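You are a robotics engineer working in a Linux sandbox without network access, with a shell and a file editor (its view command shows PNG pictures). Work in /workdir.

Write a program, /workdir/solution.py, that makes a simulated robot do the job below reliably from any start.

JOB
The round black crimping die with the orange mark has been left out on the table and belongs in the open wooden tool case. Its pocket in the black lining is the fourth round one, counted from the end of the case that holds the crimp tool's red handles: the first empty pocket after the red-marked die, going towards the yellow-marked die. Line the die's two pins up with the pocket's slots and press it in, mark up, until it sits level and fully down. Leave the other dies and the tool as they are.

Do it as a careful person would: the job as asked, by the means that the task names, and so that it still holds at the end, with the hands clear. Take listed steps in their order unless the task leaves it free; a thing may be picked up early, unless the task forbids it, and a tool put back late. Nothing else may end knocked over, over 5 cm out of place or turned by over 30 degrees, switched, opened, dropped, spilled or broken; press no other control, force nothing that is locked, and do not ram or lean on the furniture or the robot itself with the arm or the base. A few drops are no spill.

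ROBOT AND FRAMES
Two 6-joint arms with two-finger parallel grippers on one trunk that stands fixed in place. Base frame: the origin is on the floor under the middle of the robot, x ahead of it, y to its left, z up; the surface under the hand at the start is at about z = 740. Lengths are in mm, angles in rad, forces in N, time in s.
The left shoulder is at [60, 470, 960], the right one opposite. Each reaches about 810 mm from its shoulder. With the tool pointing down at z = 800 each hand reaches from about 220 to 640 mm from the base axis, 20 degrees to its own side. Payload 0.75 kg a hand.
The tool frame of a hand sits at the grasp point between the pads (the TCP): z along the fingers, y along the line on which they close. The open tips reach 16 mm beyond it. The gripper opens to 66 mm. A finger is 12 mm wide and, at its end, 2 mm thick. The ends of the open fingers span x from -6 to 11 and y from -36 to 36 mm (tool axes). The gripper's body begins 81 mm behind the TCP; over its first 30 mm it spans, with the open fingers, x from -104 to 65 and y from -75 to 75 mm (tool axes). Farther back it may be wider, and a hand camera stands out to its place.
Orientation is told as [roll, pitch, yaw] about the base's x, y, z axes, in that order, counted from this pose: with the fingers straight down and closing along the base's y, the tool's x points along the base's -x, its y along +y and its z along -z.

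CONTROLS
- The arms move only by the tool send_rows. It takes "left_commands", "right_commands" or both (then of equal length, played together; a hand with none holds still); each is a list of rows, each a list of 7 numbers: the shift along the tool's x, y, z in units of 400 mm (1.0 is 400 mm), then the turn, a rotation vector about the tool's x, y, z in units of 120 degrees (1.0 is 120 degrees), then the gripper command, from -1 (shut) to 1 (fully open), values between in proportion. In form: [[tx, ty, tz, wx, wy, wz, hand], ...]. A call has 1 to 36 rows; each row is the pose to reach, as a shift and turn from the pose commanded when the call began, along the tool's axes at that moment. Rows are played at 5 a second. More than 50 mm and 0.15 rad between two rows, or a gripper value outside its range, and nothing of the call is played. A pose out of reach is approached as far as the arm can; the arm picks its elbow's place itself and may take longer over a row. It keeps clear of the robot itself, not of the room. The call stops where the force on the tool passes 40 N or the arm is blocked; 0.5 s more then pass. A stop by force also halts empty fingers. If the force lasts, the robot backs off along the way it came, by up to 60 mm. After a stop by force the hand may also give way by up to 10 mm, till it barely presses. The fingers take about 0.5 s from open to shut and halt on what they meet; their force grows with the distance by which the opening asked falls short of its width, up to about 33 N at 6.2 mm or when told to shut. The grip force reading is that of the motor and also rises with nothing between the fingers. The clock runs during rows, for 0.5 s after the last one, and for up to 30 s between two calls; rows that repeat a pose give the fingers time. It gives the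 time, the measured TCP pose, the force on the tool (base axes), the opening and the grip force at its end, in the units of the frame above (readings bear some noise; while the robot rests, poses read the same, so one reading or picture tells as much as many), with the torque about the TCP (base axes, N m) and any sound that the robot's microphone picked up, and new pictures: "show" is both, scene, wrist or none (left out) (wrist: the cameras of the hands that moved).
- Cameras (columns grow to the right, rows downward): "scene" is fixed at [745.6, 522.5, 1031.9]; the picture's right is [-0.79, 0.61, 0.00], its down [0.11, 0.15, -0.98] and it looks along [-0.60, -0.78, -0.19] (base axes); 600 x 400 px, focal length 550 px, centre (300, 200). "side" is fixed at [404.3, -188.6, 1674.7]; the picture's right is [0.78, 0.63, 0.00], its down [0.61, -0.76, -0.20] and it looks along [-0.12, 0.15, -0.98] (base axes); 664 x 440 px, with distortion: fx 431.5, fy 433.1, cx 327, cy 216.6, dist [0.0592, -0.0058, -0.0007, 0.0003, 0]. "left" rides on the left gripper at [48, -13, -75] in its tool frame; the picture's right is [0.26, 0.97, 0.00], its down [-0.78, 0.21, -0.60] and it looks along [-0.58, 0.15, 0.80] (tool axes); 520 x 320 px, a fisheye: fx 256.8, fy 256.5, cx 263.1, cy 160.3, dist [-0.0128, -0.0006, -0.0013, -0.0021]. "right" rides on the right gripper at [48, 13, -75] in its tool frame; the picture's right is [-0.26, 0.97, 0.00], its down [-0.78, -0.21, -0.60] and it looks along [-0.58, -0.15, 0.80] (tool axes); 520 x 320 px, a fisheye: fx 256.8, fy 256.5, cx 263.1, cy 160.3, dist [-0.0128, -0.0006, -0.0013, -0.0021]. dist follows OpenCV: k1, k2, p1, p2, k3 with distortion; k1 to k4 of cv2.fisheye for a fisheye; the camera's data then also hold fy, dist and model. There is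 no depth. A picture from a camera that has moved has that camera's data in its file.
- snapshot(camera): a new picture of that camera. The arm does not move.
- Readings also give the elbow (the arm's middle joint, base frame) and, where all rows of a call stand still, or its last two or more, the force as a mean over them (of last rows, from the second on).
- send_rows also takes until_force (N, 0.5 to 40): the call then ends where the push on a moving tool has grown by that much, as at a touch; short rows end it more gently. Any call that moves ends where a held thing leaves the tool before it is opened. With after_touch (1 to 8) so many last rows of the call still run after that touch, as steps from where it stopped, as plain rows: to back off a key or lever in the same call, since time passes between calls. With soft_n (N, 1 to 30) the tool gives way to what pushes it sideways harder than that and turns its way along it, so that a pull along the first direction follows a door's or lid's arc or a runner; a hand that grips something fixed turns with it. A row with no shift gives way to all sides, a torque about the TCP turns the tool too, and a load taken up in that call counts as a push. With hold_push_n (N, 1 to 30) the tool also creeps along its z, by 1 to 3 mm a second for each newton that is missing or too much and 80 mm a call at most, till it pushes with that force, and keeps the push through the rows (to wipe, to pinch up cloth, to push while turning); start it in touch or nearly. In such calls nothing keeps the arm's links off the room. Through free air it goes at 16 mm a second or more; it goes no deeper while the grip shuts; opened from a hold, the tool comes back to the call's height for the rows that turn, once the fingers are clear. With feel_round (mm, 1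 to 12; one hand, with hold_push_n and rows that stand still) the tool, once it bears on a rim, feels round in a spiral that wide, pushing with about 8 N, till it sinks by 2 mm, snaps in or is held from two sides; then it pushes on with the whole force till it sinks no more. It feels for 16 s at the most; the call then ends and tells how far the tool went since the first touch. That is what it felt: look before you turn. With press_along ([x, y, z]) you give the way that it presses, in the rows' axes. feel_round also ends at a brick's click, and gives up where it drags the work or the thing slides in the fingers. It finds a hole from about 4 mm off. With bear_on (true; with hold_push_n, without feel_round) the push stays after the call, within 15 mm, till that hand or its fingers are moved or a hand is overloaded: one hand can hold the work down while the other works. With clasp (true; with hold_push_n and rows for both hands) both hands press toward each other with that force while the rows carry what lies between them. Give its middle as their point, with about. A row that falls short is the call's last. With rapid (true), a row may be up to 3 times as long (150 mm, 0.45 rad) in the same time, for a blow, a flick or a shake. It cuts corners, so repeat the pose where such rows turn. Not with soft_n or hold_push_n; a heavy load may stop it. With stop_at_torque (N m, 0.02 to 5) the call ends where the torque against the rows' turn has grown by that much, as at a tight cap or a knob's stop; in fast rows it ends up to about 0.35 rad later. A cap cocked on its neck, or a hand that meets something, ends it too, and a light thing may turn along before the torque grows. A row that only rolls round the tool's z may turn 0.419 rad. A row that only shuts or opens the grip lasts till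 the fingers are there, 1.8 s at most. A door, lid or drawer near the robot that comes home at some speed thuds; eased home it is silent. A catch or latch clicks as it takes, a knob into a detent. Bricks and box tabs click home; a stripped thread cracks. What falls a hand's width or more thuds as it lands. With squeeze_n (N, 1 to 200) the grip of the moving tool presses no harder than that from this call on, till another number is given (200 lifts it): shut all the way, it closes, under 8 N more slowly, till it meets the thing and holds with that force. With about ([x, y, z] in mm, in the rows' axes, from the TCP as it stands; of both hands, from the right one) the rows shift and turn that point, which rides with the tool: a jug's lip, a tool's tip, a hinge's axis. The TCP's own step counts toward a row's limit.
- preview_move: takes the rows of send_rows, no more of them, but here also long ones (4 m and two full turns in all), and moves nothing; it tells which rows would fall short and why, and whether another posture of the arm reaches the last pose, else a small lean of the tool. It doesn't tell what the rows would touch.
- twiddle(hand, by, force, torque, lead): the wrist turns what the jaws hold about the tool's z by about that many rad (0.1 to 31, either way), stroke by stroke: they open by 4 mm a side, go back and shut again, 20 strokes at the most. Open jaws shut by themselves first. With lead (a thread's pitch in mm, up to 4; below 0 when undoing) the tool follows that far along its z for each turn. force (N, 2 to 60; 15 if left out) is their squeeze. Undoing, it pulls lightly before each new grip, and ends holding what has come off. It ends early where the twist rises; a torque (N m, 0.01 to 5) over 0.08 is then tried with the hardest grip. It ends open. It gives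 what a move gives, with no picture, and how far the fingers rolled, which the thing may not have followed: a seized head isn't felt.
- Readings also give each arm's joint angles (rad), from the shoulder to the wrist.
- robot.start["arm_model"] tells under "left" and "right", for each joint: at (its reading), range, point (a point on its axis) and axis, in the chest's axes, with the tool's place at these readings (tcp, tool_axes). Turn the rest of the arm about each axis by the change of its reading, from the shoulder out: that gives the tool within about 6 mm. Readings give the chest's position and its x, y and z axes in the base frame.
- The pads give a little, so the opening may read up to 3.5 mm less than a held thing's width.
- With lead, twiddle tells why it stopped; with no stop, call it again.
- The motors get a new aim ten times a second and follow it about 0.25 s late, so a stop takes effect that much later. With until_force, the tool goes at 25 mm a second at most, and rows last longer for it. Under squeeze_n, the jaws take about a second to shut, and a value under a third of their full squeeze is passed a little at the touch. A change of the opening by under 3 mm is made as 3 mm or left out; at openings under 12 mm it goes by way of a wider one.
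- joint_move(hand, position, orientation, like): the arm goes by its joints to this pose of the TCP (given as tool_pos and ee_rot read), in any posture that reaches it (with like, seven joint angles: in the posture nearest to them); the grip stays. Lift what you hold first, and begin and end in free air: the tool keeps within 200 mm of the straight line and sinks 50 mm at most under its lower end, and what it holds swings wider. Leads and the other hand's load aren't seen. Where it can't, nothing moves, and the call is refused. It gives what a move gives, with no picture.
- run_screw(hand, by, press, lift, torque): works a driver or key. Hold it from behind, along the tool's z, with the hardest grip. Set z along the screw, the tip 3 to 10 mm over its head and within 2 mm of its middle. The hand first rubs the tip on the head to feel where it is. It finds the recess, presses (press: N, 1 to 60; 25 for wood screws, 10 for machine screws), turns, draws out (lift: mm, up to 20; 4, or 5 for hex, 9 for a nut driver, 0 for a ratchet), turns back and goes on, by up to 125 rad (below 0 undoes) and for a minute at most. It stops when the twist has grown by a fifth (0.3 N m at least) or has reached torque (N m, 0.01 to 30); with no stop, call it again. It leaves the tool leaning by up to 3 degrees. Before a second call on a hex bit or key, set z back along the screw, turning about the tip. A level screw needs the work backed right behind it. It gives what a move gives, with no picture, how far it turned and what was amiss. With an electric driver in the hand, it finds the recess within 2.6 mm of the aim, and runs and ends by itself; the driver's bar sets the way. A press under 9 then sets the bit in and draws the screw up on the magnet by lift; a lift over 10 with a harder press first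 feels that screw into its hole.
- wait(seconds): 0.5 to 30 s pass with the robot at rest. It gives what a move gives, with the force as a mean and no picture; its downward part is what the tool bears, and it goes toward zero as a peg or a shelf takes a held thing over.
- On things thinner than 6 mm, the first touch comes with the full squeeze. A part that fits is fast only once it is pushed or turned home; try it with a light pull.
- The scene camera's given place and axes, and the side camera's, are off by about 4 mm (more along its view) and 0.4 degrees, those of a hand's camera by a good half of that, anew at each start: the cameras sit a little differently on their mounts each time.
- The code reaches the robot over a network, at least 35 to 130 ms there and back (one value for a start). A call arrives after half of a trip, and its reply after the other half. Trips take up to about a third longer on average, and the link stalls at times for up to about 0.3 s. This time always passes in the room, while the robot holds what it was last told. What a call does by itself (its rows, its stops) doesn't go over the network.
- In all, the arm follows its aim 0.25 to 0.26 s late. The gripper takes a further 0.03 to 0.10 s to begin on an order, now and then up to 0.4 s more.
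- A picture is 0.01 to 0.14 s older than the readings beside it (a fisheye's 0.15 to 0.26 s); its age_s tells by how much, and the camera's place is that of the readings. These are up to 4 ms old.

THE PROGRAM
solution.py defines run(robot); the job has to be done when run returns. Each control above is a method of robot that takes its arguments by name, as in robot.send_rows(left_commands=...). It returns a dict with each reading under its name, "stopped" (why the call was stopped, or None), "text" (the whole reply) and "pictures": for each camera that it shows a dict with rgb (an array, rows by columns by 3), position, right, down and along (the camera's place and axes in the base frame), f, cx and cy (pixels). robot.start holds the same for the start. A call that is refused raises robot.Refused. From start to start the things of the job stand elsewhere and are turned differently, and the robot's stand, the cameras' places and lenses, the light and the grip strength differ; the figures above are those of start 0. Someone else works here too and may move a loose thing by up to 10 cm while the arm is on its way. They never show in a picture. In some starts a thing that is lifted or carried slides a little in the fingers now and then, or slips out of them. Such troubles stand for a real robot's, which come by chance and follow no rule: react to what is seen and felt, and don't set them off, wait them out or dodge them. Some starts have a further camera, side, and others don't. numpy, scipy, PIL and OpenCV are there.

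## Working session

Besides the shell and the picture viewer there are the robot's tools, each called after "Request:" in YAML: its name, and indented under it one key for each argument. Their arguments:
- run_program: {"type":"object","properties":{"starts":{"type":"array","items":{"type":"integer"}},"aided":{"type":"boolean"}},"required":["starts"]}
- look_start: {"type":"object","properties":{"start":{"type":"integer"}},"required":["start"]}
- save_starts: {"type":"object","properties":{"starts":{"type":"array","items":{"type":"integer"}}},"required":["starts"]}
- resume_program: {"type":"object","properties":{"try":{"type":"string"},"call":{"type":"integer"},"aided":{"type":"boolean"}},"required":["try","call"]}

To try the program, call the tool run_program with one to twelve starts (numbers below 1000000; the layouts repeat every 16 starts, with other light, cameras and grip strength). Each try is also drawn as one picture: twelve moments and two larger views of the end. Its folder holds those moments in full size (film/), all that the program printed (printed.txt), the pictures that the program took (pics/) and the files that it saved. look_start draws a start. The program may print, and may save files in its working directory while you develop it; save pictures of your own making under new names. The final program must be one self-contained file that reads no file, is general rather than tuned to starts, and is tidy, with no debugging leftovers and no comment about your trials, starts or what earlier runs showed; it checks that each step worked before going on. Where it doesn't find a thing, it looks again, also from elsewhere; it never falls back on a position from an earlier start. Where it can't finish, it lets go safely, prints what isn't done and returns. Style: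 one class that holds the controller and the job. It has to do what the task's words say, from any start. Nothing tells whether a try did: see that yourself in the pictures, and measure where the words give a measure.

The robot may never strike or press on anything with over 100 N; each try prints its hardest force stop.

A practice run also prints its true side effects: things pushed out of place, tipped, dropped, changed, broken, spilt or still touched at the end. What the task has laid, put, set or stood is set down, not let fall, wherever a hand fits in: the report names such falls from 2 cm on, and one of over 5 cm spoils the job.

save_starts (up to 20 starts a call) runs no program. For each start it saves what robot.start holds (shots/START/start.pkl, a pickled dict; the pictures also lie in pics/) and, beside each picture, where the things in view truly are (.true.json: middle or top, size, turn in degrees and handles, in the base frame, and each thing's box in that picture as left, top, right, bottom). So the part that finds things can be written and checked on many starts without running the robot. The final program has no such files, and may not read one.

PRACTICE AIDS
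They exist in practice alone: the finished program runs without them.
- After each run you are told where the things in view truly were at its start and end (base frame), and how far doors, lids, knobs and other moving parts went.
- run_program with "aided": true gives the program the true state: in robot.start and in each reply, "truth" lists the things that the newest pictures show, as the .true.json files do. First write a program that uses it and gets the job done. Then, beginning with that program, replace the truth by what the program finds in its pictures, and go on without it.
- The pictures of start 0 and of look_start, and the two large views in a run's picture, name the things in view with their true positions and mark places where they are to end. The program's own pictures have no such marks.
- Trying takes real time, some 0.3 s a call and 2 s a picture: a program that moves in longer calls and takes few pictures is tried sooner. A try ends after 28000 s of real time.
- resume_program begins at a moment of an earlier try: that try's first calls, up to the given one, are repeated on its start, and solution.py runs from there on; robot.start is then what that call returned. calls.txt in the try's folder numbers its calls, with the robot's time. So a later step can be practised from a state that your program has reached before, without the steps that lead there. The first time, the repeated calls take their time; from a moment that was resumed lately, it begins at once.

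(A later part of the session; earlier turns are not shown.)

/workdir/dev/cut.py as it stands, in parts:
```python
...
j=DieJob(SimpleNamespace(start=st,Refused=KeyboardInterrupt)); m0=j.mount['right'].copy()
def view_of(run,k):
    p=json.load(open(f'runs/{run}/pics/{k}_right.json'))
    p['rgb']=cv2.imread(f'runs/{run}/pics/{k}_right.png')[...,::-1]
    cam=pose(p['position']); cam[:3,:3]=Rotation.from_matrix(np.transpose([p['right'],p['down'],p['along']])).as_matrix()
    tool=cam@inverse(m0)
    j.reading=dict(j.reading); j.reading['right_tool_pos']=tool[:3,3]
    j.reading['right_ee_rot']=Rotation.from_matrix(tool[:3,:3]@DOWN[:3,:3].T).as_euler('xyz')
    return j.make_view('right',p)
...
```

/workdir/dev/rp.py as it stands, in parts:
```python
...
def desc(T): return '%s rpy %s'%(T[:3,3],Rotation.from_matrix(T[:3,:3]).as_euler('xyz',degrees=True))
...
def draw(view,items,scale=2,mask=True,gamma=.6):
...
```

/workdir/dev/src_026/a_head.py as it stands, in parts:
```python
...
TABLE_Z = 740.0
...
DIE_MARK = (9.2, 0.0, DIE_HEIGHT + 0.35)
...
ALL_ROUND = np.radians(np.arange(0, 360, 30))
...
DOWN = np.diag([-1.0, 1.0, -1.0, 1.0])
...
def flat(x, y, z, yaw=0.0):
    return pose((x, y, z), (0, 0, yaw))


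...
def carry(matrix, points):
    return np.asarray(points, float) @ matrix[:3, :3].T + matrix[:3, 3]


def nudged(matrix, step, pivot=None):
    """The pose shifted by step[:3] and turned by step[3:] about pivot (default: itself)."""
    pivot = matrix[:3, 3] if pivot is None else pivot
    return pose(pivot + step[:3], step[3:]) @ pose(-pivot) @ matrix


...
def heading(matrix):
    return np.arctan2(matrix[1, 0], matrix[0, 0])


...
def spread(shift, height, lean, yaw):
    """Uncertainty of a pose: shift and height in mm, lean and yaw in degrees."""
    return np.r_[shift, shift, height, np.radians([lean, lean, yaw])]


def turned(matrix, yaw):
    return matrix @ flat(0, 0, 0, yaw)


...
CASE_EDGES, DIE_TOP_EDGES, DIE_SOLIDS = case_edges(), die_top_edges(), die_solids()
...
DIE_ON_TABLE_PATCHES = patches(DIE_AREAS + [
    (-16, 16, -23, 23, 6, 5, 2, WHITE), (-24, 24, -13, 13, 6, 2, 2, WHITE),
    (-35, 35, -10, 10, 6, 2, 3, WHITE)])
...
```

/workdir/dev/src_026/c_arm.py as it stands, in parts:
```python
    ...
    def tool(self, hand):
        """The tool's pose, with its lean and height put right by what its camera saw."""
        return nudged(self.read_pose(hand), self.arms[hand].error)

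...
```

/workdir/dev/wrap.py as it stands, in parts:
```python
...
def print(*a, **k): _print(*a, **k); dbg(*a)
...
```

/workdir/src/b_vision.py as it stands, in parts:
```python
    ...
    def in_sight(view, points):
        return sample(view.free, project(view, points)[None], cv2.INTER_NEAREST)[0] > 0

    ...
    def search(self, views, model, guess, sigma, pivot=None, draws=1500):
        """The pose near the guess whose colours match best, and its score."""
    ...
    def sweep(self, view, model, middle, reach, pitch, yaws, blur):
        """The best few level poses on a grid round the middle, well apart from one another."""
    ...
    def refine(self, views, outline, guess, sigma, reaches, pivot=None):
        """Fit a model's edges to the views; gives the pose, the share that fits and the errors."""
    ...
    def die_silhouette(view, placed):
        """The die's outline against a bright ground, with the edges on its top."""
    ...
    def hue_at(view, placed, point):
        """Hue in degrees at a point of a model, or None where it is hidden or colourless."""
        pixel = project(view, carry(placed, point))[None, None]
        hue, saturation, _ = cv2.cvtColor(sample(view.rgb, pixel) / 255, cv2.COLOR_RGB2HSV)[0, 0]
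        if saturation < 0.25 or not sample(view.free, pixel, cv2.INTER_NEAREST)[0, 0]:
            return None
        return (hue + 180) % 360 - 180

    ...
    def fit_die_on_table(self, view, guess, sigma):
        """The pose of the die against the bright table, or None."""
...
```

```bash
cd /workdir && cat > dev/cut2.py <<'EOF'
exec(open('dev/cut.py').read().split("for run,k in")[0])
run='033_start4010'
die=flat(565.8,-142,TABLE_Z,np.radians(-85.9)); ims=[]
for k in ('023','039'):
    view=view_of(run,k); sigma=spread(5,5,2,4)
    print(k,'tool',desc(view.tool@DOWN))
    for wid in (1,1,1,2,3):
        options = [j.search([view], DIE_ON_TABLE_PATCHES, turned(die, turn), sigma*wid, draws=800) for turn in (0, np.pi)]
        rough, score = max(options, key=lambda option: option[1])
        rough = flat(*rough[:3, 3], heading(rough))
        fit = j.refine([view], j.die_silhouette, rough, np.r_[10, 10, 10, sigma[3:5], 0.2], (5, 3, 2, 1.5))
        print(' ',wid,'scores %.2f %.2f share %.2f'%(options[0][1],options[1][1],fit.share),desc(fit.pose),j.hue_at(view,fit.pose,DIE_MARK))
    ims.append(draw(view,[(die,j.die_silhouette(view,die),(0,0,255)),(fit.pose,j.die_silhouette(view,fit.pose),(0,255,0))],mask=False))
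cv2.imwrite('dev/cut2.png',np.hstack(ims)[:360])
EOF
python3 dev/cut2.py; sed -n 10,30p runs/033_start4010/calls.txt | tr '\n' ';'
```

```text
023 tool [ 548.94 -168.92  815.34] rpy [  0.44 -33.22  41.64]
  1 scores 0.92 0.61 share 0.83 [ 567.31 -147.22  738.85] rpy [ -1.05  -0.72 -85.82] 28.11444
  1 scores 0.92 0.61 share 0.84 [ 567.3  -147.23  738.86] rpy [ -1.07  -0.73 -85.83] 28.11444
  1 scores 0.92 0.61 share 0.83 [ 567.3  -147.23  738.86] rpy [ -1.06  -0.73 -85.82] 28.11444
  2 scores 0.92 0.68 share 0.83 [ 567.32 -147.21  738.84] rpy [ -1.05  -0.71 -85.8 ] 28.11444
  3 scores 0.93 0.62 share 0.83 [ 567.31 -147.22  738.84] rpy [ -1.06  -0.73 -85.77] 28.126175
039 tool [ 571.65 -156.69  816.7 ] rpy [  0.48 -21.18  94.18]
  1 scores 0.88 0.58 share 0.92 [ 569.74 -147.17  738.88] rpy [ -0.26  -1.46 -85.47] 26.204086
  1 scores 0.88 0.58 share 0.91 [ 569.74 -147.19  738.9 ] rpy [ -0.26  -1.45 -85.46] 26.204086
  1 scores 0.88 0.57 share 0.92 [ 569.74 -147.17  738.88] rpy [ -0.26  -1.46 -85.47] 26.204086
  2 scores 0.89 0.71 share 0.91 [ 569.74 -147.19  738.9 ] rpy [ -0.26  -1.45 -85.46] 26.204086
  3 scores 0.89 0.73 share 0.91 [ 569.74 -147.18  738.9 ] rpy [ -0.25  -1.44 -85.46] 26.204086
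10 17.8 s send_rows;11 17.9 s snapshot;12 21.3 s send_rows;13 21.4 s snapshot;14 25.5 s send_rows;15 25.6 s snapshot;16 29.5 s send_rows;17 31.1 s send_rows;18 31.2 s snapshot;19 33.8 s send_rows;20 35.6 s send_rows;21 39.0 s send_rows;22 40.2 s send_rows;23 42.6 s send_rows;24 46.0 s send_rows;25 47.3 s send_rows;26 47.6 s snapshot;27 50.0 s send_rows;28 50.1 s snapshot;29 55.8 s send_rows;30 57.4 s send_rows;
```

View /workdir/dev/cut2.png

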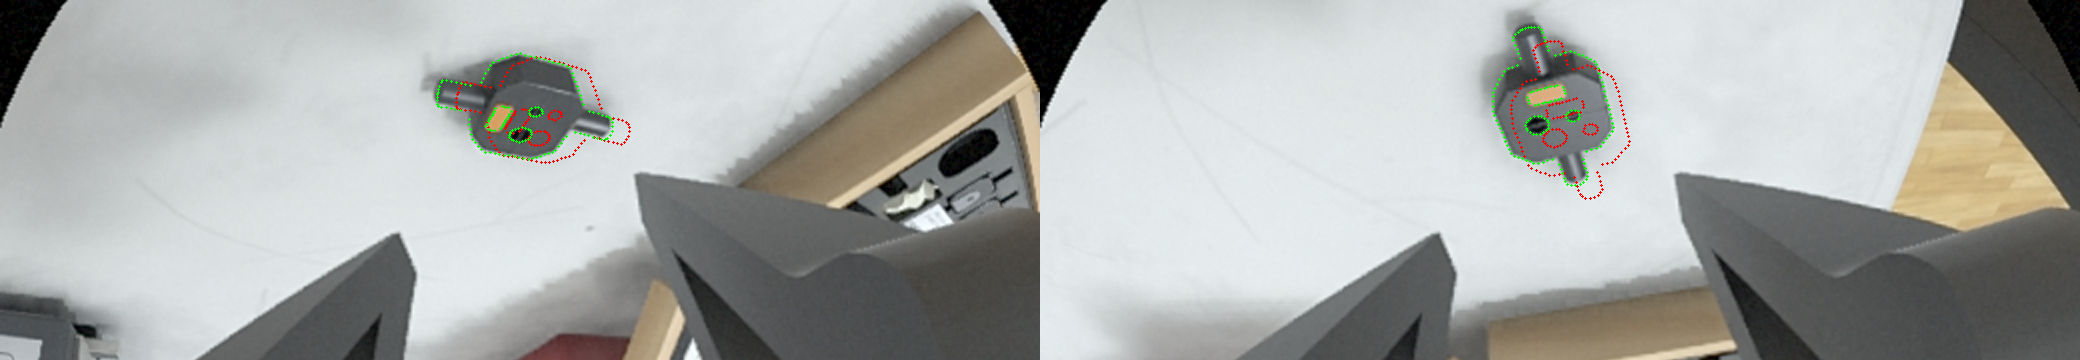

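```bash
cd /workdir && cat > dev/cut3.py <<'EOF'
exec(open('dev/cut.py').read().split("for run,k in")[0])
rng=np.random.default_rng(0); C=np.vstack(DIE_SOLIDS)
for run,k,yaw in (('033_start4010','019',-85.5),('033_start4010','033',-85.5),('033_start4014','018',-61.3),('033_start4010','035',-85.5)):
    out=[]
    for rep in range(14):
        j.mount['right']=nudged(m0,np.r_[rng.normal(size=3)*2,0,0,0]); j.arms['right'].error=rng.normal(size=6)*spread(1e-3,3,1.5,1e-3)
        view=view_of(run,k); middle=np.r_[view.tool[:2,3],TABLE_Z]; r='-'
        for guess in j.sweep(view, DIE_ON_TABLE_PATCHES, middle, 210, 6, ALL_ROUND, 2):
            fit=j.fit_die_on_table(view,guess,spread(5,8,2,15))
            if fit is not None and fit.share>.55:
                r='%+.0f(sh %.2f seen %.2f)'%(np.degrees(heading(fit.pose))-yaw,fit.share,j.in_sight(view,carry(fit.pose,C)).mean()); break
        out.append(r)
    print(run,k,' '.join(out))
EOF
python3 dev/cut3.py
```

```text
033_start4010 019 -1(sh 0.99 seen 0.42) -0(sh 0.94 seen 0.42) -1(sh 0.99 seen 0.42) -0(sh 0.97 seen 0.42) -1(sh 0.99 seen 0.42) +125(sh 0.56 seen 0.42) - -0(sh 0.93 seen 0.42) -1(sh 0.94 seen 0.42) -1(sh 0.99 seen 0.42) -0(sh 0.96 seen 0.42) -0(sh 0.94 seen 0.42) -0(sh 0.96 seen 0.42) -0(sh 0.94 seen 0.42)
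033_start4010 033 - - - - - - - - - - - - - -
033_start4014 018 - - - - - - - - +112(sh 0.58 seen 0.41) - - - - -
033_start4010 035 +0(sh 0.98 seen 1.00) +0(sh 0.98 seen 1.00) +0(sh 0.98 seen 1.00) -0(sh 1.00 seen 1.00) +0(sh 0.98 seen 1.00) +0(sh 0.98 seen 1.00) +0(sh 0.98 seen 1.00) +0(sh 0.98 seen 1.00) +0(sh 0.98 seen 1.00) +0(sh 0.98 seen 1.00) +0(sh 0.98 seen 1.00) +0(sh 0.98 seen 1.00) +0(sh 0.98 seen 1.00) +0(sh 0.98 seen 1.00)
```

```bash
cd /workdir && cmp solution.py dev/final_v3.py && echo same; wc -l solution.py; grep -n "share > 0.55\|TABLE_LOOKOUTS" solution.py; cat final.sh; cat dev/cut.py
```

```text
same
1173 solution.py
48:TABLE_LOOKOUTS = [(90, -360), (50, -290), (40, -440), (150, -320), (0, -360)]
859:            if fit is not None and fit.share > 0.55:
887:        places = TABLE_LOOKOUTS + CASE_LOOKOUTS
cd /workdir; cat src/a_head.py src/b_vision.py src/c_arm.py src/d_job.py | grep -v '^ *self\.say(\|^ *fit\.score = score' > solution.py; python3 -m py_compile solution.py; rm -rf __pycache__
exec(open('dev/rp.py').read())
DieJob.say=lambda *a:None
st=pickle.load(open('shots/10/start.pkl','rb'))
j=DieJob(SimpleNamespace(start=st,Refused=KeyboardInterrupt)); m0=j.mount['right'].copy()
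def view_of(run,k):
    p=json.load(open(f'runs/{run}/pics/{k}_right.json'))
    p['rgb']=cv2.imread(f'runs/{run}/pics/{k}_right.png')[...,::-1]
    cam=pose(p['position']); cam[:3,:3]=Rotation.from_matrix(np.transpose([p['right'],p['down'],p['along']])).as_matrix()
    tool=cam@inverse(m0)
    j.reading=dict(j.reading); j.reading['right_tool_pos']=tool[:3,3]
    j.reading['right_ee_rot']=Rotation.from_matrix(tool[:3,:3]@DOWN[:3,:3].T).as_euler('xyz')
    return j.make_view('right',p)
j.calibrated={'right'}
for run,k in (('033_start4010','019'),('033_start4010','033'),('033_start4010','035'),('033_start4014','018'),('033_start4014','021')):
  for rep in range(3):
    view=view_of(run,k); middle=np.r_[view.tool[:2,3],TABLE_Z]
    for guess in j.sweep(view, DIE_ON_TABLE_PATCHES, middle, 210, 6, ALL_ROUND, 2)[:1]:
        fit=j.fit_die_on_table(view,guess,spread(5,8,2,15))
        print(run,k,fit and '%s share %.2f count %d in sight %.2f'%(desc(fit.pose),fit.share,fit.count,j.in_sight(view,carry(fit.pose,np.vstack(DIE_SOLIDS))).mean()))
# coverage of the lookouts
C=np.vstack(DIE_SOLIDS); pic=st['pictures']['right']
xs,ys=np.arange(-110,301,12),np.arange(-530,-235,14)
for cx,cy in ((390,77),(390,177),(490,77),(490,177)):
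    case=flat(cx,cy,LINING_Z); V=[]
    for x,y in TABLE_LOOKOUTS:
        try: tool=j.leaned('right',case@flat(x,y,0)@grasp(0,0,150))
        except RuntimeError: continue
        j.reading['right_tool_pos']=tool[:3,3]; j.reading['right_ee_rot']=Rotation.from_matrix(tool[:3,:3]@DOWN[:3,:3].T).as_euler('xyz')
        V.append(j.make_view('right',pic))
    print(cx,cy,len(V))
    for y in ys[::2]:
        row=''
        for x in xs:
            s=[[j.in_sight(v,carry(case@flat(x,y,TABLE,a),C)).mean()*(np.abs(carry(case,(x,y,0))[:2]-v.tool[:2,3]).max()<210) for v in V] for a in (0,.8,1.6,2.4)]
            b=np.max(s,1).min(); row+='#' if b>.8 else '+' if b>.5 else '.'
        print('  %5d %s'%(y,row))
```

```bash
cd /workdir && cat src/a_head.py src/d_job.py
```

```text
"""Put the orange-marked crimping die back into its pocket in the tool case.

The joint readings are some degrees off, so each hand steers by its own camera:
models of the fingers, the die and the case are fitted to its pictures. No hand
reaches both the die and the pocket, so the right hand sets the die down on the
flat strip of the lining, and the left hand takes it from there, lowers it into
the pocket and presses it home.

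Lengths are in mm, angles in rad, poses are 4 x 4 matrices.
Die frame: origin under its middle, x along the pins towards the mark, z up.
Case frame: origin in the middle of the die's pocket at the level of the lining,
x towards the hinge, y towards the red handles, z up.
"""
from collections import Counter
from itertools import product
from types import SimpleNamespace

import cv2
import numpy as np
from scipy.spatial.transform import Rotation

TABLE_Z = 740.0
LINING_Z = TABLE_Z + 22.0
TABLE = TABLE_Z - LINING_Z  # in the case frame
POCKET_DEPTH = 11.0
DIE_HEIGHT = 12.0
DIE_WIDTH = 30.0
DIE_FACE = [(13.6, 9.5), (8.0, 15.0), (-8.0, 15.0), (-13.6, 9.5),
            (-13.6, -9.5), (-8.0, -15.0), (8.0, -15.0), (13.6, -9.5)]
DIE_LENGTH = 54.0
PIN_RADIUS, PIN_ENDS = 3.8, (25.4, -28.6)
DIE_MARK = (9.2, 0.0, DIE_HEIGHT + 0.35)
DIE_HOLES = [(5.1, 3.2), (-5.1, 1.9)]

# The row of pockets from the handles' end: middle, and whether it is empty.
POCKETS = [(1.7, 111.4, True), (1.2, 74.7, True), (0.4, 36.6, False), (0.0, 0.0, True),
           (-0.5, -36.9, True), (-1.0, -74.6, False), (-1.6, -113.0, False)]
RED_MARK, YELLOW_MARK = (9.8, 36.6, 0.8), (8.5, -74.6, 0.8)
LABELS = [(17.35, 43.4, -129.2, -86.3, 0.0), (34.85, 41.0, -79.15, -18.2, 0.0),
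          (90.8, 100.1, -153.2, -102.6, 5.0)]
SCREWS = [(83.26, -58.3, 5.0, 4.5), (66.8, -178.9, 5.0, 1.8), (67.1, -161.5, 5.0, 1.8)]

# The flat strip of lining between the pockets and the crimp tool.
STRIP_X, STRIP_YS = 29.0, (-118.0, -110.0, -97.0, -75.0, -55.0)

# The bare table begins beyond the case's end; these are the places from which the die is sought.
CASE_END, HINGE_X = -213.0, 128.0
TABLE_LOOKOUTS = [(90, -360), (50, -290), (40, -440), (150, -320), (0, -360)]
CASE_LOOKOUTS = [(10, -40), (20, -160), (10, 70), (70, -90), (70, 20), (60, -190)]

# One finger in the tool frame, with y counted outwards from its gripping edge.
TIP = np.array([2.4, 0.0, 15.7])
FINGER_EDGES = [((13.4, 13.9, -10.6), (8.4, 3.5, 13.8), 12),
                ((4.6, 0.0, 15.75), (0.3, 0.0, 15.6), 5),
                ((-2.3, 0.3, 12.3), (-16.0, 4.05, -25.0), 14)]
FINGER_SOLIDS = [[(6, 0, 15.8), (-1.2, 0, 15.6), (8, 2.5, 16), (13.7, 14.5, -12), (18, 24, -34), (-30, 8, -62)],
                 [(18, 4, -34), (18, 24, -34), (26, 4, -43), (26, 28, -43), (26, 4, -52), (26, 32, -52),
                  (-40, 12, -62), (10, 60, -62), (-30, 60, -72)]]
FINGER_POINTS = [(x, y, z) for y, z in ((0, 16), (3, 14), (9, 2), (15, -12)) for x in (z / 2.5 - 8, 12 - z / 4)]
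HAND_POINTS = np.array([*product((-30, 26), (-62, 62), [-50]),  # the fingers' roots
                        *product((-34, 0, 34), (-75, -38, 0, 38, 75), (-70, -100)),  # their rail
                        *product((-115, -85, -55, 65), (-28, 28), (-81, -111)),  # camera mounts
                        *product((-45, 45), (-45, 45), (-160, -210))])  # the wrist
MAX_OPENING = 66.0

OTHER = {'left': 'right', 'right': 'left'}
ALL_ROUND = np.radians(np.arange(0, 360, 30))
SQUARE_SIDES = range(0, 360, 90)  # of the die, in degrees
ANY_SIDES = [side for side in range(0, 360, 15) if side % 180 not in (75, 105)]
ROW_UNITS = np.r_[[400.0] * 3, [np.radians(120)] * 3]
ROW_SHIFT, ROW_TURN = 46.0, 0.135  # the longest step between two rows
DOWN = np.diag([-1.0, 1.0, -1.0, 1.0])
SPARE = 28.0  # of the arm's span kept in hand: near full stretch, friction reads as a large force
DEAD_BAND = np.array([0.002, 0.022, 0.004, 0.001, 0.003, 0.001])  # of each joint, either way
SAG_GAIN = np.array([0.4, 0.8, 0.5, 0.4, 0.4, 0.4])

BLACK, GREY, WHITE = (35, 35, 35), (55, 55, 55), (205, 205, 205)
WOOD, RED, BLUE = (180, 130, 75), (165, 40, 45), (50, 110, 200)
YELLOW, ORANGE = (180, 175, 50), (200, 110, 35)


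def pose(position=(0, 0, 0), turn=(0, 0, 0)):
    """The pose with this position and rotation vector."""
    matrix = np.eye(4)
    matrix[:3, :3] = Rotation.from_rotvec(turn).as_matrix()
    matrix[:3, 3] = position
    return matrix


def flat(x, y, z, yaw=0.0):
    return pose((x, y, z), (0, 0, yaw))


def raised(matrix, height):
    return pose((0, 0, height)) @ matrix


def grasp(yaw, lean, height):
    """The tool's pose in the die frame, fingertips at this height, leaning to its camera's side."""
    return flat(0, 0, height, yaw) @ pose(turn=(0, -lean, 0)) @ DOWN @ pose(-TIP)


def inverse(matrix):
    return np.linalg.inv(matrix)


def carry(matrix, points):
    return np.asarray(points, float) @ matrix[:3, :3].T + matrix[:3, 3]


def nudged(matrix, step, pivot=None):
    """The pose shifted by step[:3] and turned by step[3:] about pivot (default: itself)."""
    pivot = matrix[:3, 3] if pivot is None else pivot
    return pose(pivot + step[:3], step[3:]) @ pose(-pivot) @ matrix


def between(start, end):
    """The step that nudges start into end."""
    turn = Rotation.from_matrix(end[:3, :3] @ start[:3, :3].T).as_rotvec()
    return np.r_[end[:3, 3] - start[:3, 3], turn]


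def heading(matrix):
    return np.arctan2(matrix[1, 0], matrix[0, 0])


def tilt(matrix):
    return np.arccos(np.clip(matrix[2, 2], -1, 1))


def spread(shift, height, lean, yaw):
    """Uncertainty of a pose: shift and height in mm, lean and yaw in degrees."""
    return np.r_[shift, shift, height, np.radians([lean, lean, yaw])]


def turned(matrix, yaw):
    return matrix @ flat(0, 0, 0, yaw)


def grip_width(grip):
    """The die's width between the fingers: across its flats or over the ends of its pins."""
    return DIE_WIDTH if abs(grip[1, 1]) > 0.3 else DIE_LENGTH


def squared_up(held, grip):
    """The die's pose in the tool frame, once the pads have centred it and turned it square to them."""
    middle = carry(held, (np.mean(PIN_ENDS), 0, DIE_HEIGHT / 2))
    return nudged(held, np.r_[0, -middle[1], 0, np.cross(held[:3, :3] @ grip[:3, 1], (0, 1, 0))], middle)


def clearance(die):
    """The height of the die's lowest point."""
    return carry(die, np.vstack(DIE_SOLIDS))[:, 2].min()


def approach_width(grip):
    return DIE_WIDTH + 16 if abs(grip[1, 1]) > 0.9 else MAX_OPENING


def fits_hold(opening, grip):
    return -5 < opening - grip_width(grip) < 3


def is_clear(tool, margin):
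    """Whether the hand's body, at this pose in the case frame, keeps off table, case, lid and test set."""
    x, y, z = carry(tool, HAND_POINTS).T
    ground = np.where((x > -53 - margin) & (y > CASE_END - margin), 8 + np.maximum(x - HINGE_X, 0), TABLE)
    ground = np.where((x > 228 - margin) & (y < -487 + margin), 220, ground)
    return bool(np.all(z > ground + margin))


def clears_wall(tool, opening):
    """Whether the fingers, at this pose in the case frame, keep off the case's wooden walls."""
    x, y, z = carry(tool, finger(FINGER_POINTS, 1, opening) + finger(FINGER_POINTS, -1, opening)).T
    within = np.minimum.reduce([x + 48, 127 - x, y + 213, 147 - y])
    return not np.any((-4 < within) & (within < 10) & (z < 9))


def finger(points, side, opening):
    """Points of a finger in the tool frame."""
    return [(x, side * (y + opening / 2), z) for x, y, z in points]


def route(die, spot):
    """The die's poses on its way to the spot (case frame): low, and off the other pockets."""
    start, end = die[:2, 3], spot[:2, 3]
    if start[1] > CASE_END:
        if end[1] > CASE_END:
            bend = [flat(STRIP_X, -8, 14, heading(die))] if spot is GOAL and start[1] < -20 else []
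            return [raised(die, 14 - min(die[2, 3], 0))] + bend + [raised(spot, 14)]
        gate = flat(start[0], -275, 0, heading(die))
        return [raised(die, 22 - die[2, 3]), raised(gate, 22), raised(gate, TABLE + 18), raised(spot, 18)]
    lifted = pose((0, min(-265 - start[1], 0), 18)) @ die
    if end[1] > CASE_END:
        gate = flat(end[0], -275, 0, heading(spot))
        return [lifted, raised(gate, TABLE + 18), raised(gate, 22), raised(spot, 22)]
    return [lifted, raised(spot, 18)]


def project(view, points):
    """Pixels of these points in a fisheye view."""
    local = (points - view.camera[:3, 3].astype(points.dtype)) @ view.camera[:3, :3].astype(points.dtype)
    radius = np.hypot(local[..., 0], local[..., 1]) + 1e-9
    angle = np.arctan2(radius, local[..., 2])
    squared = np.minimum(angle, 1.5) ** 2
    k1, k2, k3, k4 = view.dist
    bent = angle * (1 + squared * (k1 + squared * (k2 + squared * (k3 + squared * k4))))
    return local[..., :2] * (bent / radius)[..., None] * view.focal + view.centre


def sample(image, pixels, smooth=cv2.INTER_LINEAR):
    """The image's values at a 2-D array of pixels; zero outside it."""
    return cv2.remap(image, pixels.astype(np.float32), None, smooth)


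def tones(rgb):
    """Brightness and two colour differences, with the dark tones lifted."""
    red, green, blue = np.moveaxis(np.sqrt(np.asarray(rgb, np.float32)), -1, 0)
    return np.stack([(red + green + blue) / 3, 1.5 * (red - green), 1.5 * (green - blue)], -1)


def patches(areas):
    """Sample points and their tones for areas (x0, x1, y0, y1, z, nx, ny, colour)."""
    points, colours = [], []
    for x0, x1, y0, y1, z, nx, ny, colour in areas:
        grid = list(product(np.linspace(x0, x1, nx), np.linspace(y0, y1, ny), [z]))
        points += grid
        colours += [colour] * len(grid)
    return np.array(points, np.float32), tones(colours)


def edge(start, end, count, channel=0):
    """Rows of point, direction and image channel; seen from above, brighter to the right."""
    start, end = np.array(start, float), np.array(end, float)
    direction = (end - start) / np.linalg.norm(end - start)
    return np.c_[np.linspace(start, end, count), np.tile(direction, (count, 1)), np.full(count, channel)]


def loop(corners, z, pitch, margin):
    """Edges round a polygon: brighter inside if its corners run clockwise."""
    rows = []
    for start, end in zip(corners, np.roll(corners, -1, axis=0)):
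        start, end = np.r_[start, z], np.r_[end, z]
        length = np.linalg.norm(end - start)
        inset = (end - start) / length * min(margin, 0.45 * length)
        rows.append(edge(start + inset, end - inset, int(max(length - 2 * margin, 0) / pitch) + 1))
    return np.vstack(rows)


def bright_box(x0, x1, y0, y1, z, pitch):
    return loop([(x0, y0), (x0, y1), (x1, y1), (x1, y0)], z, pitch, 1.3)


def arc(x, y, z, radius, angles):
    """Edge points on a circle that is brighter inside."""
    return np.array([(x + radius * np.cos(a), y + radius * np.sin(a), z, np.sin(a), -np.cos(a), 0, 0)
                     for a in angles])


def mark_edges(x, y, z):
    return bright_box(x - 2.27, x + 2.27, y - 4.95, y + 4.95, z, 0.9)


def case_edges():
    rows = [bright_box(*label, 2.5) for label in LABELS]
    rows += [arc(*screw, np.arange(0, 2 * np.pi, 1.8 / screw[3])) for screw in SCREWS]
    rows += [mark_edges(*RED_MARK), mark_edges(*YELLOW_MARK),
             edge((44.4, 5, 0), (44.4, -75, 0), 14), edge((44.65, -135, 0), (44.65, -185, 0), 10),
             arc(2.3, -113.75, 1.1, 8.0, np.linspace(1.6, 4.7, 12)),
             edge((10.5, -107, 1), (10.5, -120, 1), 6), edge((118, -190, 8.4), (118, 120, 8.4), 40)]
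    for x, y, empty in POCKETS:
        half = [(31.15, 5.55), (15.25, 5.55), (15.25, 16.35),
                (-15.25, 16.35), (-15.25, 5.55), (-28.2, 5.55)]
        rim = loop(half + [(a, -b) for a, b in half[::-1]], -0.6, 2.2, 2.4)
        keep = (rim[:, 0] < (32 if -80 < y < 10 else 16)) & (empty | (np.abs(rim[:, 0]) > 28))
        rows.append(rim[keep] + [x, y, 0, 0, 0, 0, 0])
    return np.vstack(rows)


def case_walls(eye):
    """Those edges of the wooden walls that stand out when seen from eye."""
    rows = []
    if eye[0] < -40:
        rows.append(edge((-38.9, 130, 6.9), (-38.9, -190, 6.9), 54))
    if eye[0] < -52:
        rows.append(edge((-47.4, -120, -22), (-47.4, 60, -22), 20, 1))
    if eye[1] > -200:
        rows.append(edge((110, -212.4, 6.9), (-35, -212.4, 6.9), 20, 1))
    if eye[1] < 135:
        rows.append(edge((-35, 147.6, 6.9), (110, 147.6, 6.9), 20, 1))
    return rows


def die_top_edges():
    holes = [arc(0, y, DIE_HEIGHT, radius, np.arange(0, 2 * np.pi, 1 / radius)) * [1, 1, 1, -1, -1, 1, 1]
             for y, radius in DIE_HOLES]
    return np.vstack(holes + [mark_edges(*DIE_MARK)])


def die_solids():
    """The corners of the die's body and of its two pins."""
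    ring = [(PIN_RADIUS * np.cos(a), DIE_HEIGHT / 2 + PIN_RADIUS * np.sin(a))
            for a in np.arange(16) * np.pi / 8]
    body = [(x, y, z) for x, y in DIE_FACE for z in (0, DIE_HEIGHT)]
    pins = [[(x, y, z) for x in (np.copysign(12.5, end), end) for y, z in ring] for end in PIN_ENDS]
    return [np.array(corners, float) for corners in [body] + pins]


# The long pin goes into the long slot, so the mark ends up on the side away from the hinge.
GOAL = flat(0, 0, 0, np.pi)
CASE_GRID = np.array([(x, y, 7 if not (-38 < x < 112 and -203 < y < 138) else 3 if x > 50 else 0)
                      for x, y in product(range(-44, 126, 5), range(-210, 146, 5))], np.float32)
CASE_EDGES, DIE_TOP_EDGES, DIE_SOLIDS = case_edges(), die_top_edges(), die_solids()
CASE_PATCHES = patches([
    (-43, -43, -205, 140, 7, 1, 30, WOOD), (-30, 110, -208, -208, 7, 8, 1, WOOD),
    (-30, 110, 143, 143, 7, 8, 1, WOOD), (-31, -5, -192, 126, 0, 3, 24, BLACK),
    (8, 26, -60, 18, 0, 2, 7, BLACK), (8, 22, 56, 126, 0, 2, 6, BLACK),
    (50, 50, -190, 0, 0, 1, 16, BLACK), (72, 108, -90, -5, 4, 3, 6, GREY),
    (21, 40, -125, -90, 0, 3, 5, WHITE), (38, 38, -76, -39, 0, 1, 7, WHITE),
    (37, 39, -31, -22, 0, 2, 4, BLUE), (52, 52, 20, 60, 4, 1, 5, RED),
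    (45, 45, 70, 112, 4, 1, 5, RED), (103, 103, 28, 115, 4, 1, 9, RED),
    (9, 10.6, 34, 39, 1, 2, 4, RED), (7.7, 9.3, -77, -72, 1, 2, 4, YELLOW),
    (126, 126, -190, 125, 8, 1, 14, WHITE)])
DIE_AREAS = [(8, 10, -3, 3, 12, 2, 4, ORANGE), (-10, 2, -10, 10, 12, 4, 5, GREY),
             (8, 8, -10, 10, 12, 1, 2, GREY), (19, 24, 0, 0, 7, 3, 1, GREY),
             (-24, -19, 0, 0, 7, 3, 1, GREY)]
DIE_PATCHES = patches(DIE_AREAS + [(-1, 1, 4, 6, 12, 2, 2, (12, 12, 12))])
DIE_ON_TABLE_PATCHES = patches(DIE_AREAS + [
    (-16, 16, -23, 23, 6, 5, 2, WHITE), (-24, 24, -13, 13, 6, 2, 2, WHITE),
    (-35, 35, -10, 10, 6, 2, 3, WHITE)])


class DieJob:
    """The robot's controller and the job. A step that does not work raises RuntimeError."""

    def __init__(self, robot):
        self.robot = robot
        self.reading = robot.start
        self.troubles = (RuntimeError, robot.Refused, np.linalg.LinAlgError, cv2.error)
        self.random = np.random.default_rng(0)
        self.arms, self.mount, self.calibrated = {}, {}, set()
        self.case = {}  # the case's pose as each hand sees it
< truncated lines 343-465 >
...' % trouble)
                continue
            if die is not None:
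                self.die = die
                self.say('DIE', desc(die))
                return
        raise RuntimeError('the die is not to be seen')

    def see_die(self, hand):
        """Look again at the die where it lies; gives its pose as this hand sees it."""
        if self.die[1, 3] > CASE_END:
            fit = self.fit_die_top([self.see_case(hand)], self.die, spread(3, 0.05, 0.05, 4))
            die = fit and self.case[hand] @ fit.pose
        else:
            view = self.look(hand)
            fit = self.fit_die_on_table(view, self.case[hand] @ self.die, spread(5, 5, 2, 4))
            die = fit and self.level(view, fit.pose, TABLE_Z)
            self.say('die', fit and (desc(die), 'share %.2f n %d score %.2f' % (fit.share, fit.count, fit.score), 'err', np.degrees(self.arms[hand].error[3:5]), float(self.arms[hand].error[2].round(1)), 'tip', carry(inverse(die) @ view.tool, TIP)))
        if fit is None:
            raise RuntimeError('the die is not seen where it was')
        self.die = inverse(self.case[hand]) @ die
        return die

    def see_held(self, hand, sigma=spread(4, 4, 2, 2)):
        """The held die's pose in the case frame, allowing for its sliding in the fingers."""
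        view = self.see_case(hand, sigma)
        own = SimpleNamespace(**{**vars(view), 'camera': self.mount[hand]})
        fit = self.fit_die_top([own], self.held[hand], np.r_[3, 0.5, 3, np.radians([0.7, 6, 0.7])])
        if fit is not None:
            self.held[hand] = fit.pose
        self.say('held die', desc(view.tool @ self.held[hand]), 'in hand', fit and desc(fit.pose))
        return view.tool @ self.held[hand]

    # ---- planning (in the case frame)

    def can_work(self, hand, tool, spare):
        return is_clear(tool, 0.8 * spare) and self.posture(hand, self.case[hand] @ tool, spare) is not None

    def can_take(self, hand, die, grip, spare):
        return (abs(heading(die @ grip @ DOWN)) < 2.9 and clears_wall(die @ grip, approach_width(grip))
                and self.can_work(hand, die @ grip, spare))

    def can_carry(self, hand, die, grip, spot, spare):
        """Whether the hand can take the die with this grip and bring it to the spot."""
        way = [place @ grip for place in [die] + route(die, spot) + [spot]]
        return self.can_take(hand, die, grip, spare) and all(
            abs(heading(start @ DOWN) - heading(end @ DOWN)) < 3
            and all(self.can_work(hand, nudged(start, share * between(start, end)), spare)
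                    for share in (0.25, 0.5, 0.75, 1))
            for start, end in zip(way, way[1:]))

    def final_move(self, die, spare):
        """The left hand's least leaning way to take the die from here to the pocket, or None."""
        for lean in np.radians(np.arange(0, 33, 2)):
            grip = grasp(np.pi, lean, max(5.5, 2 - die[2, 3]))
            if all(self.stretch('left', self.case['left'] @ place @ grip) > spare for place in (die, GOAL)):
                move = SimpleNamespace(hand='left', side=None, grip=grip, spot=GOAL, cost=2 * lean ** 2)
                return move if self.can_take('left', die, grip, spare) else None
        return None

    def grips(self, hand, sides):
        """Grips with their costs: upright, with the fingers level and across the flats is best."""
        height = max(4, 2 - self.die[2, 3]) if self.die[1, 3] > CASE_END else 4
        for side, lean in product(sides, np.radians(np.arange(0, 52, 3))):
            grip = grasp(np.radians(side), lean, height)
            cost = lean ** 2 + 2 * abs((self.die @ grip)[2, 1]) + 0.3 * (side % 180 != 0) + 0.1 * (side % 45 != 0)
            cost += 0.15 * self.failures[hand, side] ** 2
            yield SimpleNamespace(hand=hand, side=side, lean=lean, grip=grip, cost=cost)

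    def relay_moves(self, hand, spare):
        """Ways, best first, to set the die on the strip such that the left hand can go on with it."""
        moves, grips, case = [], list(self.grips(hand, SQUARE_SIDES)), self.case[hand]
        for y, yaw in product(STRIP_YS, np.radians([*range(40, 141, 10), *range(220, 321, 20)])):
            final = self.final_move(flat(STRIP_X, y, 0, yaw), spare)
            if final is None:
                continue
            cost = final.cost + 0.0005 * y + 0.05 * np.cos(yaw) ** 2 + 0.1 * (y == STRIP_YS[0])
            # At the end of its reach the hand may set the die down on an edge, tipped a little.
            for tip in (0, 0.1, 0.2):
                spot = inverse(case) @ self.tipped(hand, case @ flat(STRIP_X, y, 0, yaw), tip)
                spot = raised(spot, -clearance(spot))
                moves += [SimpleNamespace(**{**vars(move), 'spot': spot, 'cost': move.cost + cost + tip})
                          for move in grips if self.stretch(hand, case @ spot @ move.grip) > spare]
        return sorted(moves, key=lambda move: move.cost)

    def table_move(self, relays, spare):
        """A way to set the die down nearer on the table, if possible turned to suit one of these moves."""
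        places, suited = [flat(50, y, TABLE) for y in (-330, -400)], []
        for relay in relays[:40]:
            suited += [spot for spot in (turned(place, heading(relay.spot) + turn)
                                         for turn in (-0.4, 0, -0.8, 0.4) for place in places)
                       if self.can_carry('right', spot, relay.grip, relay.spot, spare)]
            if len(suited) > 2:
                break
        moves = [move for move in sorted(self.grips('right', ANY_SIDES), key=lambda move: move.cost)
                 if self.can_take('right', self.die, move.grip, spare)]
        for spots in (suited, [turned(places[1], heading(self.die) + turn) for turn in (0, 0.5, -0.5)]):
            for move, spot in product(moves[:25], spots):
                if self.can_carry('right', self.die, move.grip, spot, spare):
                    move.spot = spot
                    return move
        return None

    def best_relay(self, hand, relays, spare):
        """The first of these moves that the hand can make from where the die lies, or None."""
        usable = {(move.side, move.lean) for move in self.grips(hand, SQUARE_SIDES)
                  if self.can_take(hand, self.die, move.grip, spare)}
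        moves = [move for move in relays if (move.side, move.lean) in usable][:150]
        return next((move for move in moves if self.can_carry(hand, self.die, move.grip, move.spot, spare)), None)

    def plan(self):
        """The hand, grip and goal of the die's next move."""
        in_case = self.die[1, 3] > CASE_END
        for spare in (SPARE, SPARE / 2):
            move = self.final_move(self.die, spare) if in_case and self.failures['left', None] < 3 else None
            if move:
                return move
            relays = {hand: self.relay_moves(hand, spare) for hand in (OTHER if in_case else ['right'])}
            moves = list(filter(None, (self.best_relay(hand, relays[hand], spare) for hand in relays)))
            if all(self.failures[move.hand, move.side] > 2 for move in moves):
                moves += filter(None, [self.table_move(relays['right'], spare)])
            if moves:
                return min(moves, key=lambda move: move.cost)
        raise RuntimeError('neither hand finds a way to take the die')

    # ---- handling

    def take(self, hand, grip):
        """Close the fingers on the die, steering by the hand's camera."""
        above = raised(self.case[hand] @ self.die @ grip, 30) @ pose((0, 0, -30))
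        above = self.leaned(hand, above, 15)
        self.park(OTHER[hand])
        self.travel(hand, above, max(above[2, 3], LINING_Z + 55))
        self.set_grip(hand, approach_width(grip))
        die = self.see_die(hand)
        for height in (17, 0):
            # The slack grows, since a finger may have come down on something beside the die.
            for slack in (0, 0, 0.7, 1.4, 2.0, 2.4):
                self.settle(hand, raised(die @ grip, height), 6, 2.0, 2)
                die = self.see_die(hand)
                miss = np.abs(carry(inverse(die) @ raised(self.tool(hand), -height), TIP) - carry(grip, TIP))
                if max(miss[:2]) < 2.5 + slack / 2 and miss[2] < (4.0 if height else 1.8) + slack:
                    break
            else:
                raise RuntimeError('the %s fingers do not get round the die' % hand)
        self.set_grip(hand, 0)
        self.say('opening', self.opening(hand))
        if not fits_hold(self.opening(hand), grip):
            raise RuntimeError('the %s fingers have not closed on the die' % hand)
        self.taken_at = self.tool(hand)
        self.held[hand] = squared_up(inverse(self.taken_at) @ die, grip)
        self.say('held', desc(self.held[hand]))

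    def holding_at(self, hand, die):
        """The tool's pose that puts the held die at this pose of the case frame."""
        return self.leaned(hand, self.case[hand] @ die @ inverse(self.held[hand]), SPARE / 2)

    def bring(self, hand, die, pace, within):
        self.settle(hand, self.holding_at(hand, die), pace, within)

    def lower(self, hand, die):
        self.move(hand, self.holding_at(hand, die), 2.5, free=False)

    def release(self, hand, gap):
        self.die = inverse(self.case[hand]) @ self.tool(hand) @ self.held[hand]
        self.set_grip(hand, min(grip_width(inverse(self.held.pop(hand))) + gap, MAX_OPENING))
        self.settle(hand, raised(self.tool(hand), 30), 6, 6.0)

    def set_down(self, hand, spot):
        """Put the held die down on the table or on the lining."""
        if spot[1, 3] < CASE_END:
            self.lower(hand, raised(spot, -3))
            return self.release(hand, 10)
        self.see_held(hand, spread(8, 6, 2, 3))
        for _ in range(4):
            self.bring(hand, raised(spot, 8), 5, 2.0)
            if np.hypot(*between(self.see_held(hand), spot)[:2]) < 3:
                break
        for depth in (1, 3, 6, 10):
            self.lower(hand, raised(spot, -depth))
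            if clearance(self.see_held(hand)) < 1.2:
                return self.release(hand, 10)
        raise RuntimeError('the die does not come down on the lining')

    def insert(self):
        """Line the held die up and lower it into the pocket, as far as the fingers allow."""
        self.see_held('left')
        for _ in range(3):
            for _ in range(4):
                self.bring('left', raised(GOAL, 3), 3, 1.0)
                if np.hypot(*self.see_held('left')[:2, 3]) < 1.0:
                    break
            # Resting lightly on the rim, the die can still be slid towards the middle.
            for depth in (4, 5, 6, 6, 7):
                self.lower('left', raised(GOAL, -depth))
                if self.see_held('left')[2, 3] < (-3.5 if depth < 6 else -2.6):
                    self.presses = 0
                    return self.release('left', 6)
        raise RuntimeError('the die does not enter the pocket')

    def press(self):
        """Press on the middle of the die with the shut fingertips, harder each time."""
        top = flat(*self.die[:2, 3], self.die[2, 3] + DIE_HEIGHT)
        self.hover('left', *top[:2, 3], 30)
        self.set_grip('left', 0)
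        for height in (12, 4):
            self.settle('left', self.leaned('left', self.case['left'] @ top @ grasp(0, 0, height)), 4, 1.5)
            self.see_case('left')
        self.move('left', self.leaned('left', self.case['left'] @ top @ grasp(0, 0, -1)), 2.5, free=False)
        # The push comes from the shoulder alone, so that the wrist does not make the tips skid.
        self.presses += 1
        angles = self.angles('left')
        down = -np.sign(self.forward(self.arms['left'], angles)[1][2, 1]) * np.eye(6)[1]
        self.follow('left', [angles + down * 0.035 * self.presses * k for k in (0.25, 0.5, 0.75, 1, 1, 1)], False)
        self.say('pressed', self.reading['left_ft_force'], self.reading.get('left_mean force'))
        self.see_case('left')
        self.settle('left', raised(self.tool('left'), 30), 5, 6.0)

    def let_go(self, hand):
        """Put a held die back where it was taken, and lift the open hand clear."""
        held = self.held.pop(hand, None)
        try:
            if held is not None and self.opening(hand) > DIE_WIDTH - 8:
                die = self.tool(hand) @ held
                self.travel(hand, self.taken_at, self.tool(hand)[2, 3] + LINING_Z + 22 - die[2, 3], 12)
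            elif held is not None:
                self.die = inverse(self.case[hand]) @ self.tool(hand) @ held
        except self.troubles as trouble:
            print('While putting the die back, %s.' % trouble)
        try:
            if self.opening(hand) > DIE_WIDTH - 8:
                self.set_grip(hand, min(max(self.opening(hand) + 9, self.arms[hand].grip), MAX_OPENING))
            self.park(hand)
            self.set_grip(hand, MAX_OPENING)
        except self.troubles as trouble:
            print('While drawing back, %s.' % trouble)

    # ---- the job

    def advance(self):
        """Do the step that the die's place calls for; gives whether there is no more to do."""
        if not self.case_known:
            self.find_case()
        self.find_die()
        offset = between(GOAL, self.die)
        if np.hypot(*offset[:2]) < 3.5 and abs(offset[5]) < 0.2 and offset[2] < -2.5:
            self.seated = self.presses > 0 and offset[2] < 0.3 - POCKET_DEPTH and tilt(self.die) < np.radians(6)
            if not self.seated and self.presses < 3:
                self.press()
                return False
            # A die that sticks is taken out again, if enough of it stands out to be gripped.
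            if offset[2] < 4 - DIE_HEIGHT:
                return True
        move = self.plan()
        self.say('PLAN', move.hand, 'side', move.side, 'lean', np.degrees(tilt(move.grip @ DOWN)).round(), 'yaws', np.degrees([heading(self.die @ move.grip @ DOWN), heading(move.spot @ move.grip @ DOWN)]), desc(move.spot))
        self.failures[move.hand, move.side] += 1
        self.take(move.hand, move.grip)
        for number, place in enumerate(route(self.die, move.spot)):
            self.bring(move.hand, place, 12 if number else 5, 5.0)
        if move.spot is GOAL:
            self.insert()
        else:
            self.set_down(move.hand, move.spot)
        self.failures.clear()
        return False

    def do(self):
        for _ in range(20):
            try:
                if self.advance():
                    break
            except self.troubles as trouble:
                print('Starting the step again: %s.' % trouble)
                self.let_go('left')
                self.let_go('right')
        self.let_go('left')
        self.let_go('right')
        print('The die sits level and fully down in its pocket.' if self.seated
              else 'Not done: the die is not pressed home in its pocket.')


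def run(robot):
    DieJob(robot).do()
```

```bash
cd /workdir && sed -n 800,915p solution.py
```

```text
        self.park(OTHER[hand])
        self.travel(hand, target, LINING_Z + min(height + TIP[2], 80))
        self.set_grip(hand, MAX_OPENING)

    def see_case(self, hand, sigma=spread(5, 5, 2, 2)):
        """Look, fix the case's pose as this hand sees it, and give the view in the case frame."""
        view = masked = self.look(hand)
        if hand in self.held:
            masked = self.without(view, view.tool @ self.held[hand], DIE_SOLIDS)
        elif self.die is not None:
            masked = self.without(view, self.case[hand] @ self.die, DIE_SOLIDS)
        fit = self.fit_case(masked, self.case[hand], sigma)
        if fit is None:
            self.case_known = False
            raise RuntimeError('the case is not seen where it was')
        self.case[hand] = self.level(view, fit.pose, LINING_Z)
        view.tool = inverse(self.case[hand]) @ view.tool
        view.camera = view.tool @ self.mount[hand]
        return view

    def find_case(self):
        """Find the case from above with the left hand, and set both cameras right."""
        self.park('right')
        self.case_colours = CASE_PATCHES
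        for place in (None, (340, 100), (380, 200), (400, 20)):
            if place:
                self.travel('left', flat(*place, TABLE_Z + 280) @ DOWN, TABLE_Z + 280)
            view = self.look('left')
            guesses = self.sweep(view, CASE_PATCHES, np.array([450, 100, LINING_Z]), 260, 13,
                                 np.radians(np.arange(-40, 41, 8)), 3)
            fit = guesses and self.fit_case(view, guesses[0], spread(10, 10, 3, 4))
            if fit:
                break
        else:
            raise RuntimeError('the case is not to be seen')
        self.case['left'] = self.level(view, fit.pose, LINING_Z)
        # The dark fingers stand out against the white sheet in the lid, and against the table.
        for y in (-40, -10, -70):
            if 'left' not in self.calibrated:
                self.hover('left', 0, y, 140, lean=0.5)
                self.calibrate(self.look('left'))
        self.hover('left', -15, -40, 190)
        self.learn_case(self.see_case('left', spread(8, 8, 3, 3)))
        self.case['right'] = self.case['left']
        for y in (-330, -370, -300):
            if 'right' not in self.calibrated:
                self.hover('right', 40, y, 70)
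                self.calibrate(self.look('right'))
        self.hover('right', STRIP_X - 10, -110, 70, yaw=0.8)
        self.see_case('right', spread(14, 10, 3, 4))
        self.case_known = True

    def find_die_on_table(self, x, y):
        """The die's pose, if the right hand sees it on the table from over this place."""
        self.hover('right', x, y, 150)
        view = self.look('right')
        middle = np.r_[view.tool[:2, 3], TABLE_Z]
        for guess in self.sweep(view, DIE_ON_TABLE_PATCHES, middle, 210, 6, ALL_ROUND, 2):
            fit = self.fit_die_on_table(view, guess, spread(5, 8, 2, 15))
            if fit is not None and fit.share > 0.55:
                return inverse(self.case['right']) @ flat(*fit.pose[:2, 3], TABLE_Z, heading(fit.pose))
        return None

    def find_die_in_case(self, x, y):
        """The die's pose, measured from two sides, if it is seen in the case from over this place."""
        hand, yaw = ('left', 0.0) if y > -135 else ('right', 0.8)
        self.hover(hand, x, y, 60, yaw)
        view = self.see_case(hand, spread(8, 8, 3, 3))
        for guess in self.sweep(view, DIE_PATCHES, np.r_[view.tool[:2, 3], 0], 90, 3, ALL_ROUND, 2):
            fit = self.fit_die_top([view], guess, spread(3, 4, 5, 15))
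            if fit is not None:
                break
        else:
            return None
        self.die, views = fit.pose, []
        for shift in (-22, 38):
            self.hover(hand, *carry(flat(*self.die[:3, 3], yaw), (-5, shift, 0))[:2], 40, yaw)
            views.append(self.see_case(hand))
        fit = self.fit_die_top(views, self.die, spread(3, 4, 6, 6))
        if fit is None:
            return None
        if abs(fit.pose[2, 3]) < 1.2 and tilt(fit.pose) < np.radians(4):
            return flat(*fit.pose[:2, 3], 0, heading(fit.pose))
        return fit.pose

    def find_die(self):
        """Look for the die, beginning nearest to where it should be, and note its pose in the case frame."""
        places = TABLE_LOOKOUTS + CASE_LOOKOUTS
        if self.die is not None:
            places.sort(key=lambda place: np.hypot(*(place - self.die[:2, 3])))
            if self.die[1, 3] > CASE_END:
                places.insert(0, self.die[:2, 3])
        for x, y in places:
            try:
                die = self.find_die_in_case(x, y) if y > CASE_END else self.find_die_on_table(x, y)
            except RuntimeError as trouble:
                if not self.case_known:
                    raise
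                print('Looking from elsewhere: %s.' % trouble)
                continue
            if die is not None:
                self.die = die
                return
        raise RuntimeError('the die is not to be seen')

    def see_die(self, hand):
        """Look again at the die where it lies; gives its pose as this hand sees it."""
        if self.die[1, 3] > CASE_END:
            fit = self.fit_die_top([self.see_case(hand)], self.die, spread(3, 0.05, 0.05, 4))
            die = fit and self.case[hand] @ fit.pose
        else:
            view = self.look(hand)
            fit = self.fit_die_on_table(view, self.case[hand] @ self.die, spread(5, 5, 2, 4))
            die = fit and self.level(view, fit.pose, TABLE_Z)
        if fit is None:
            raise RuntimeError('the die is not seen where it was')
```

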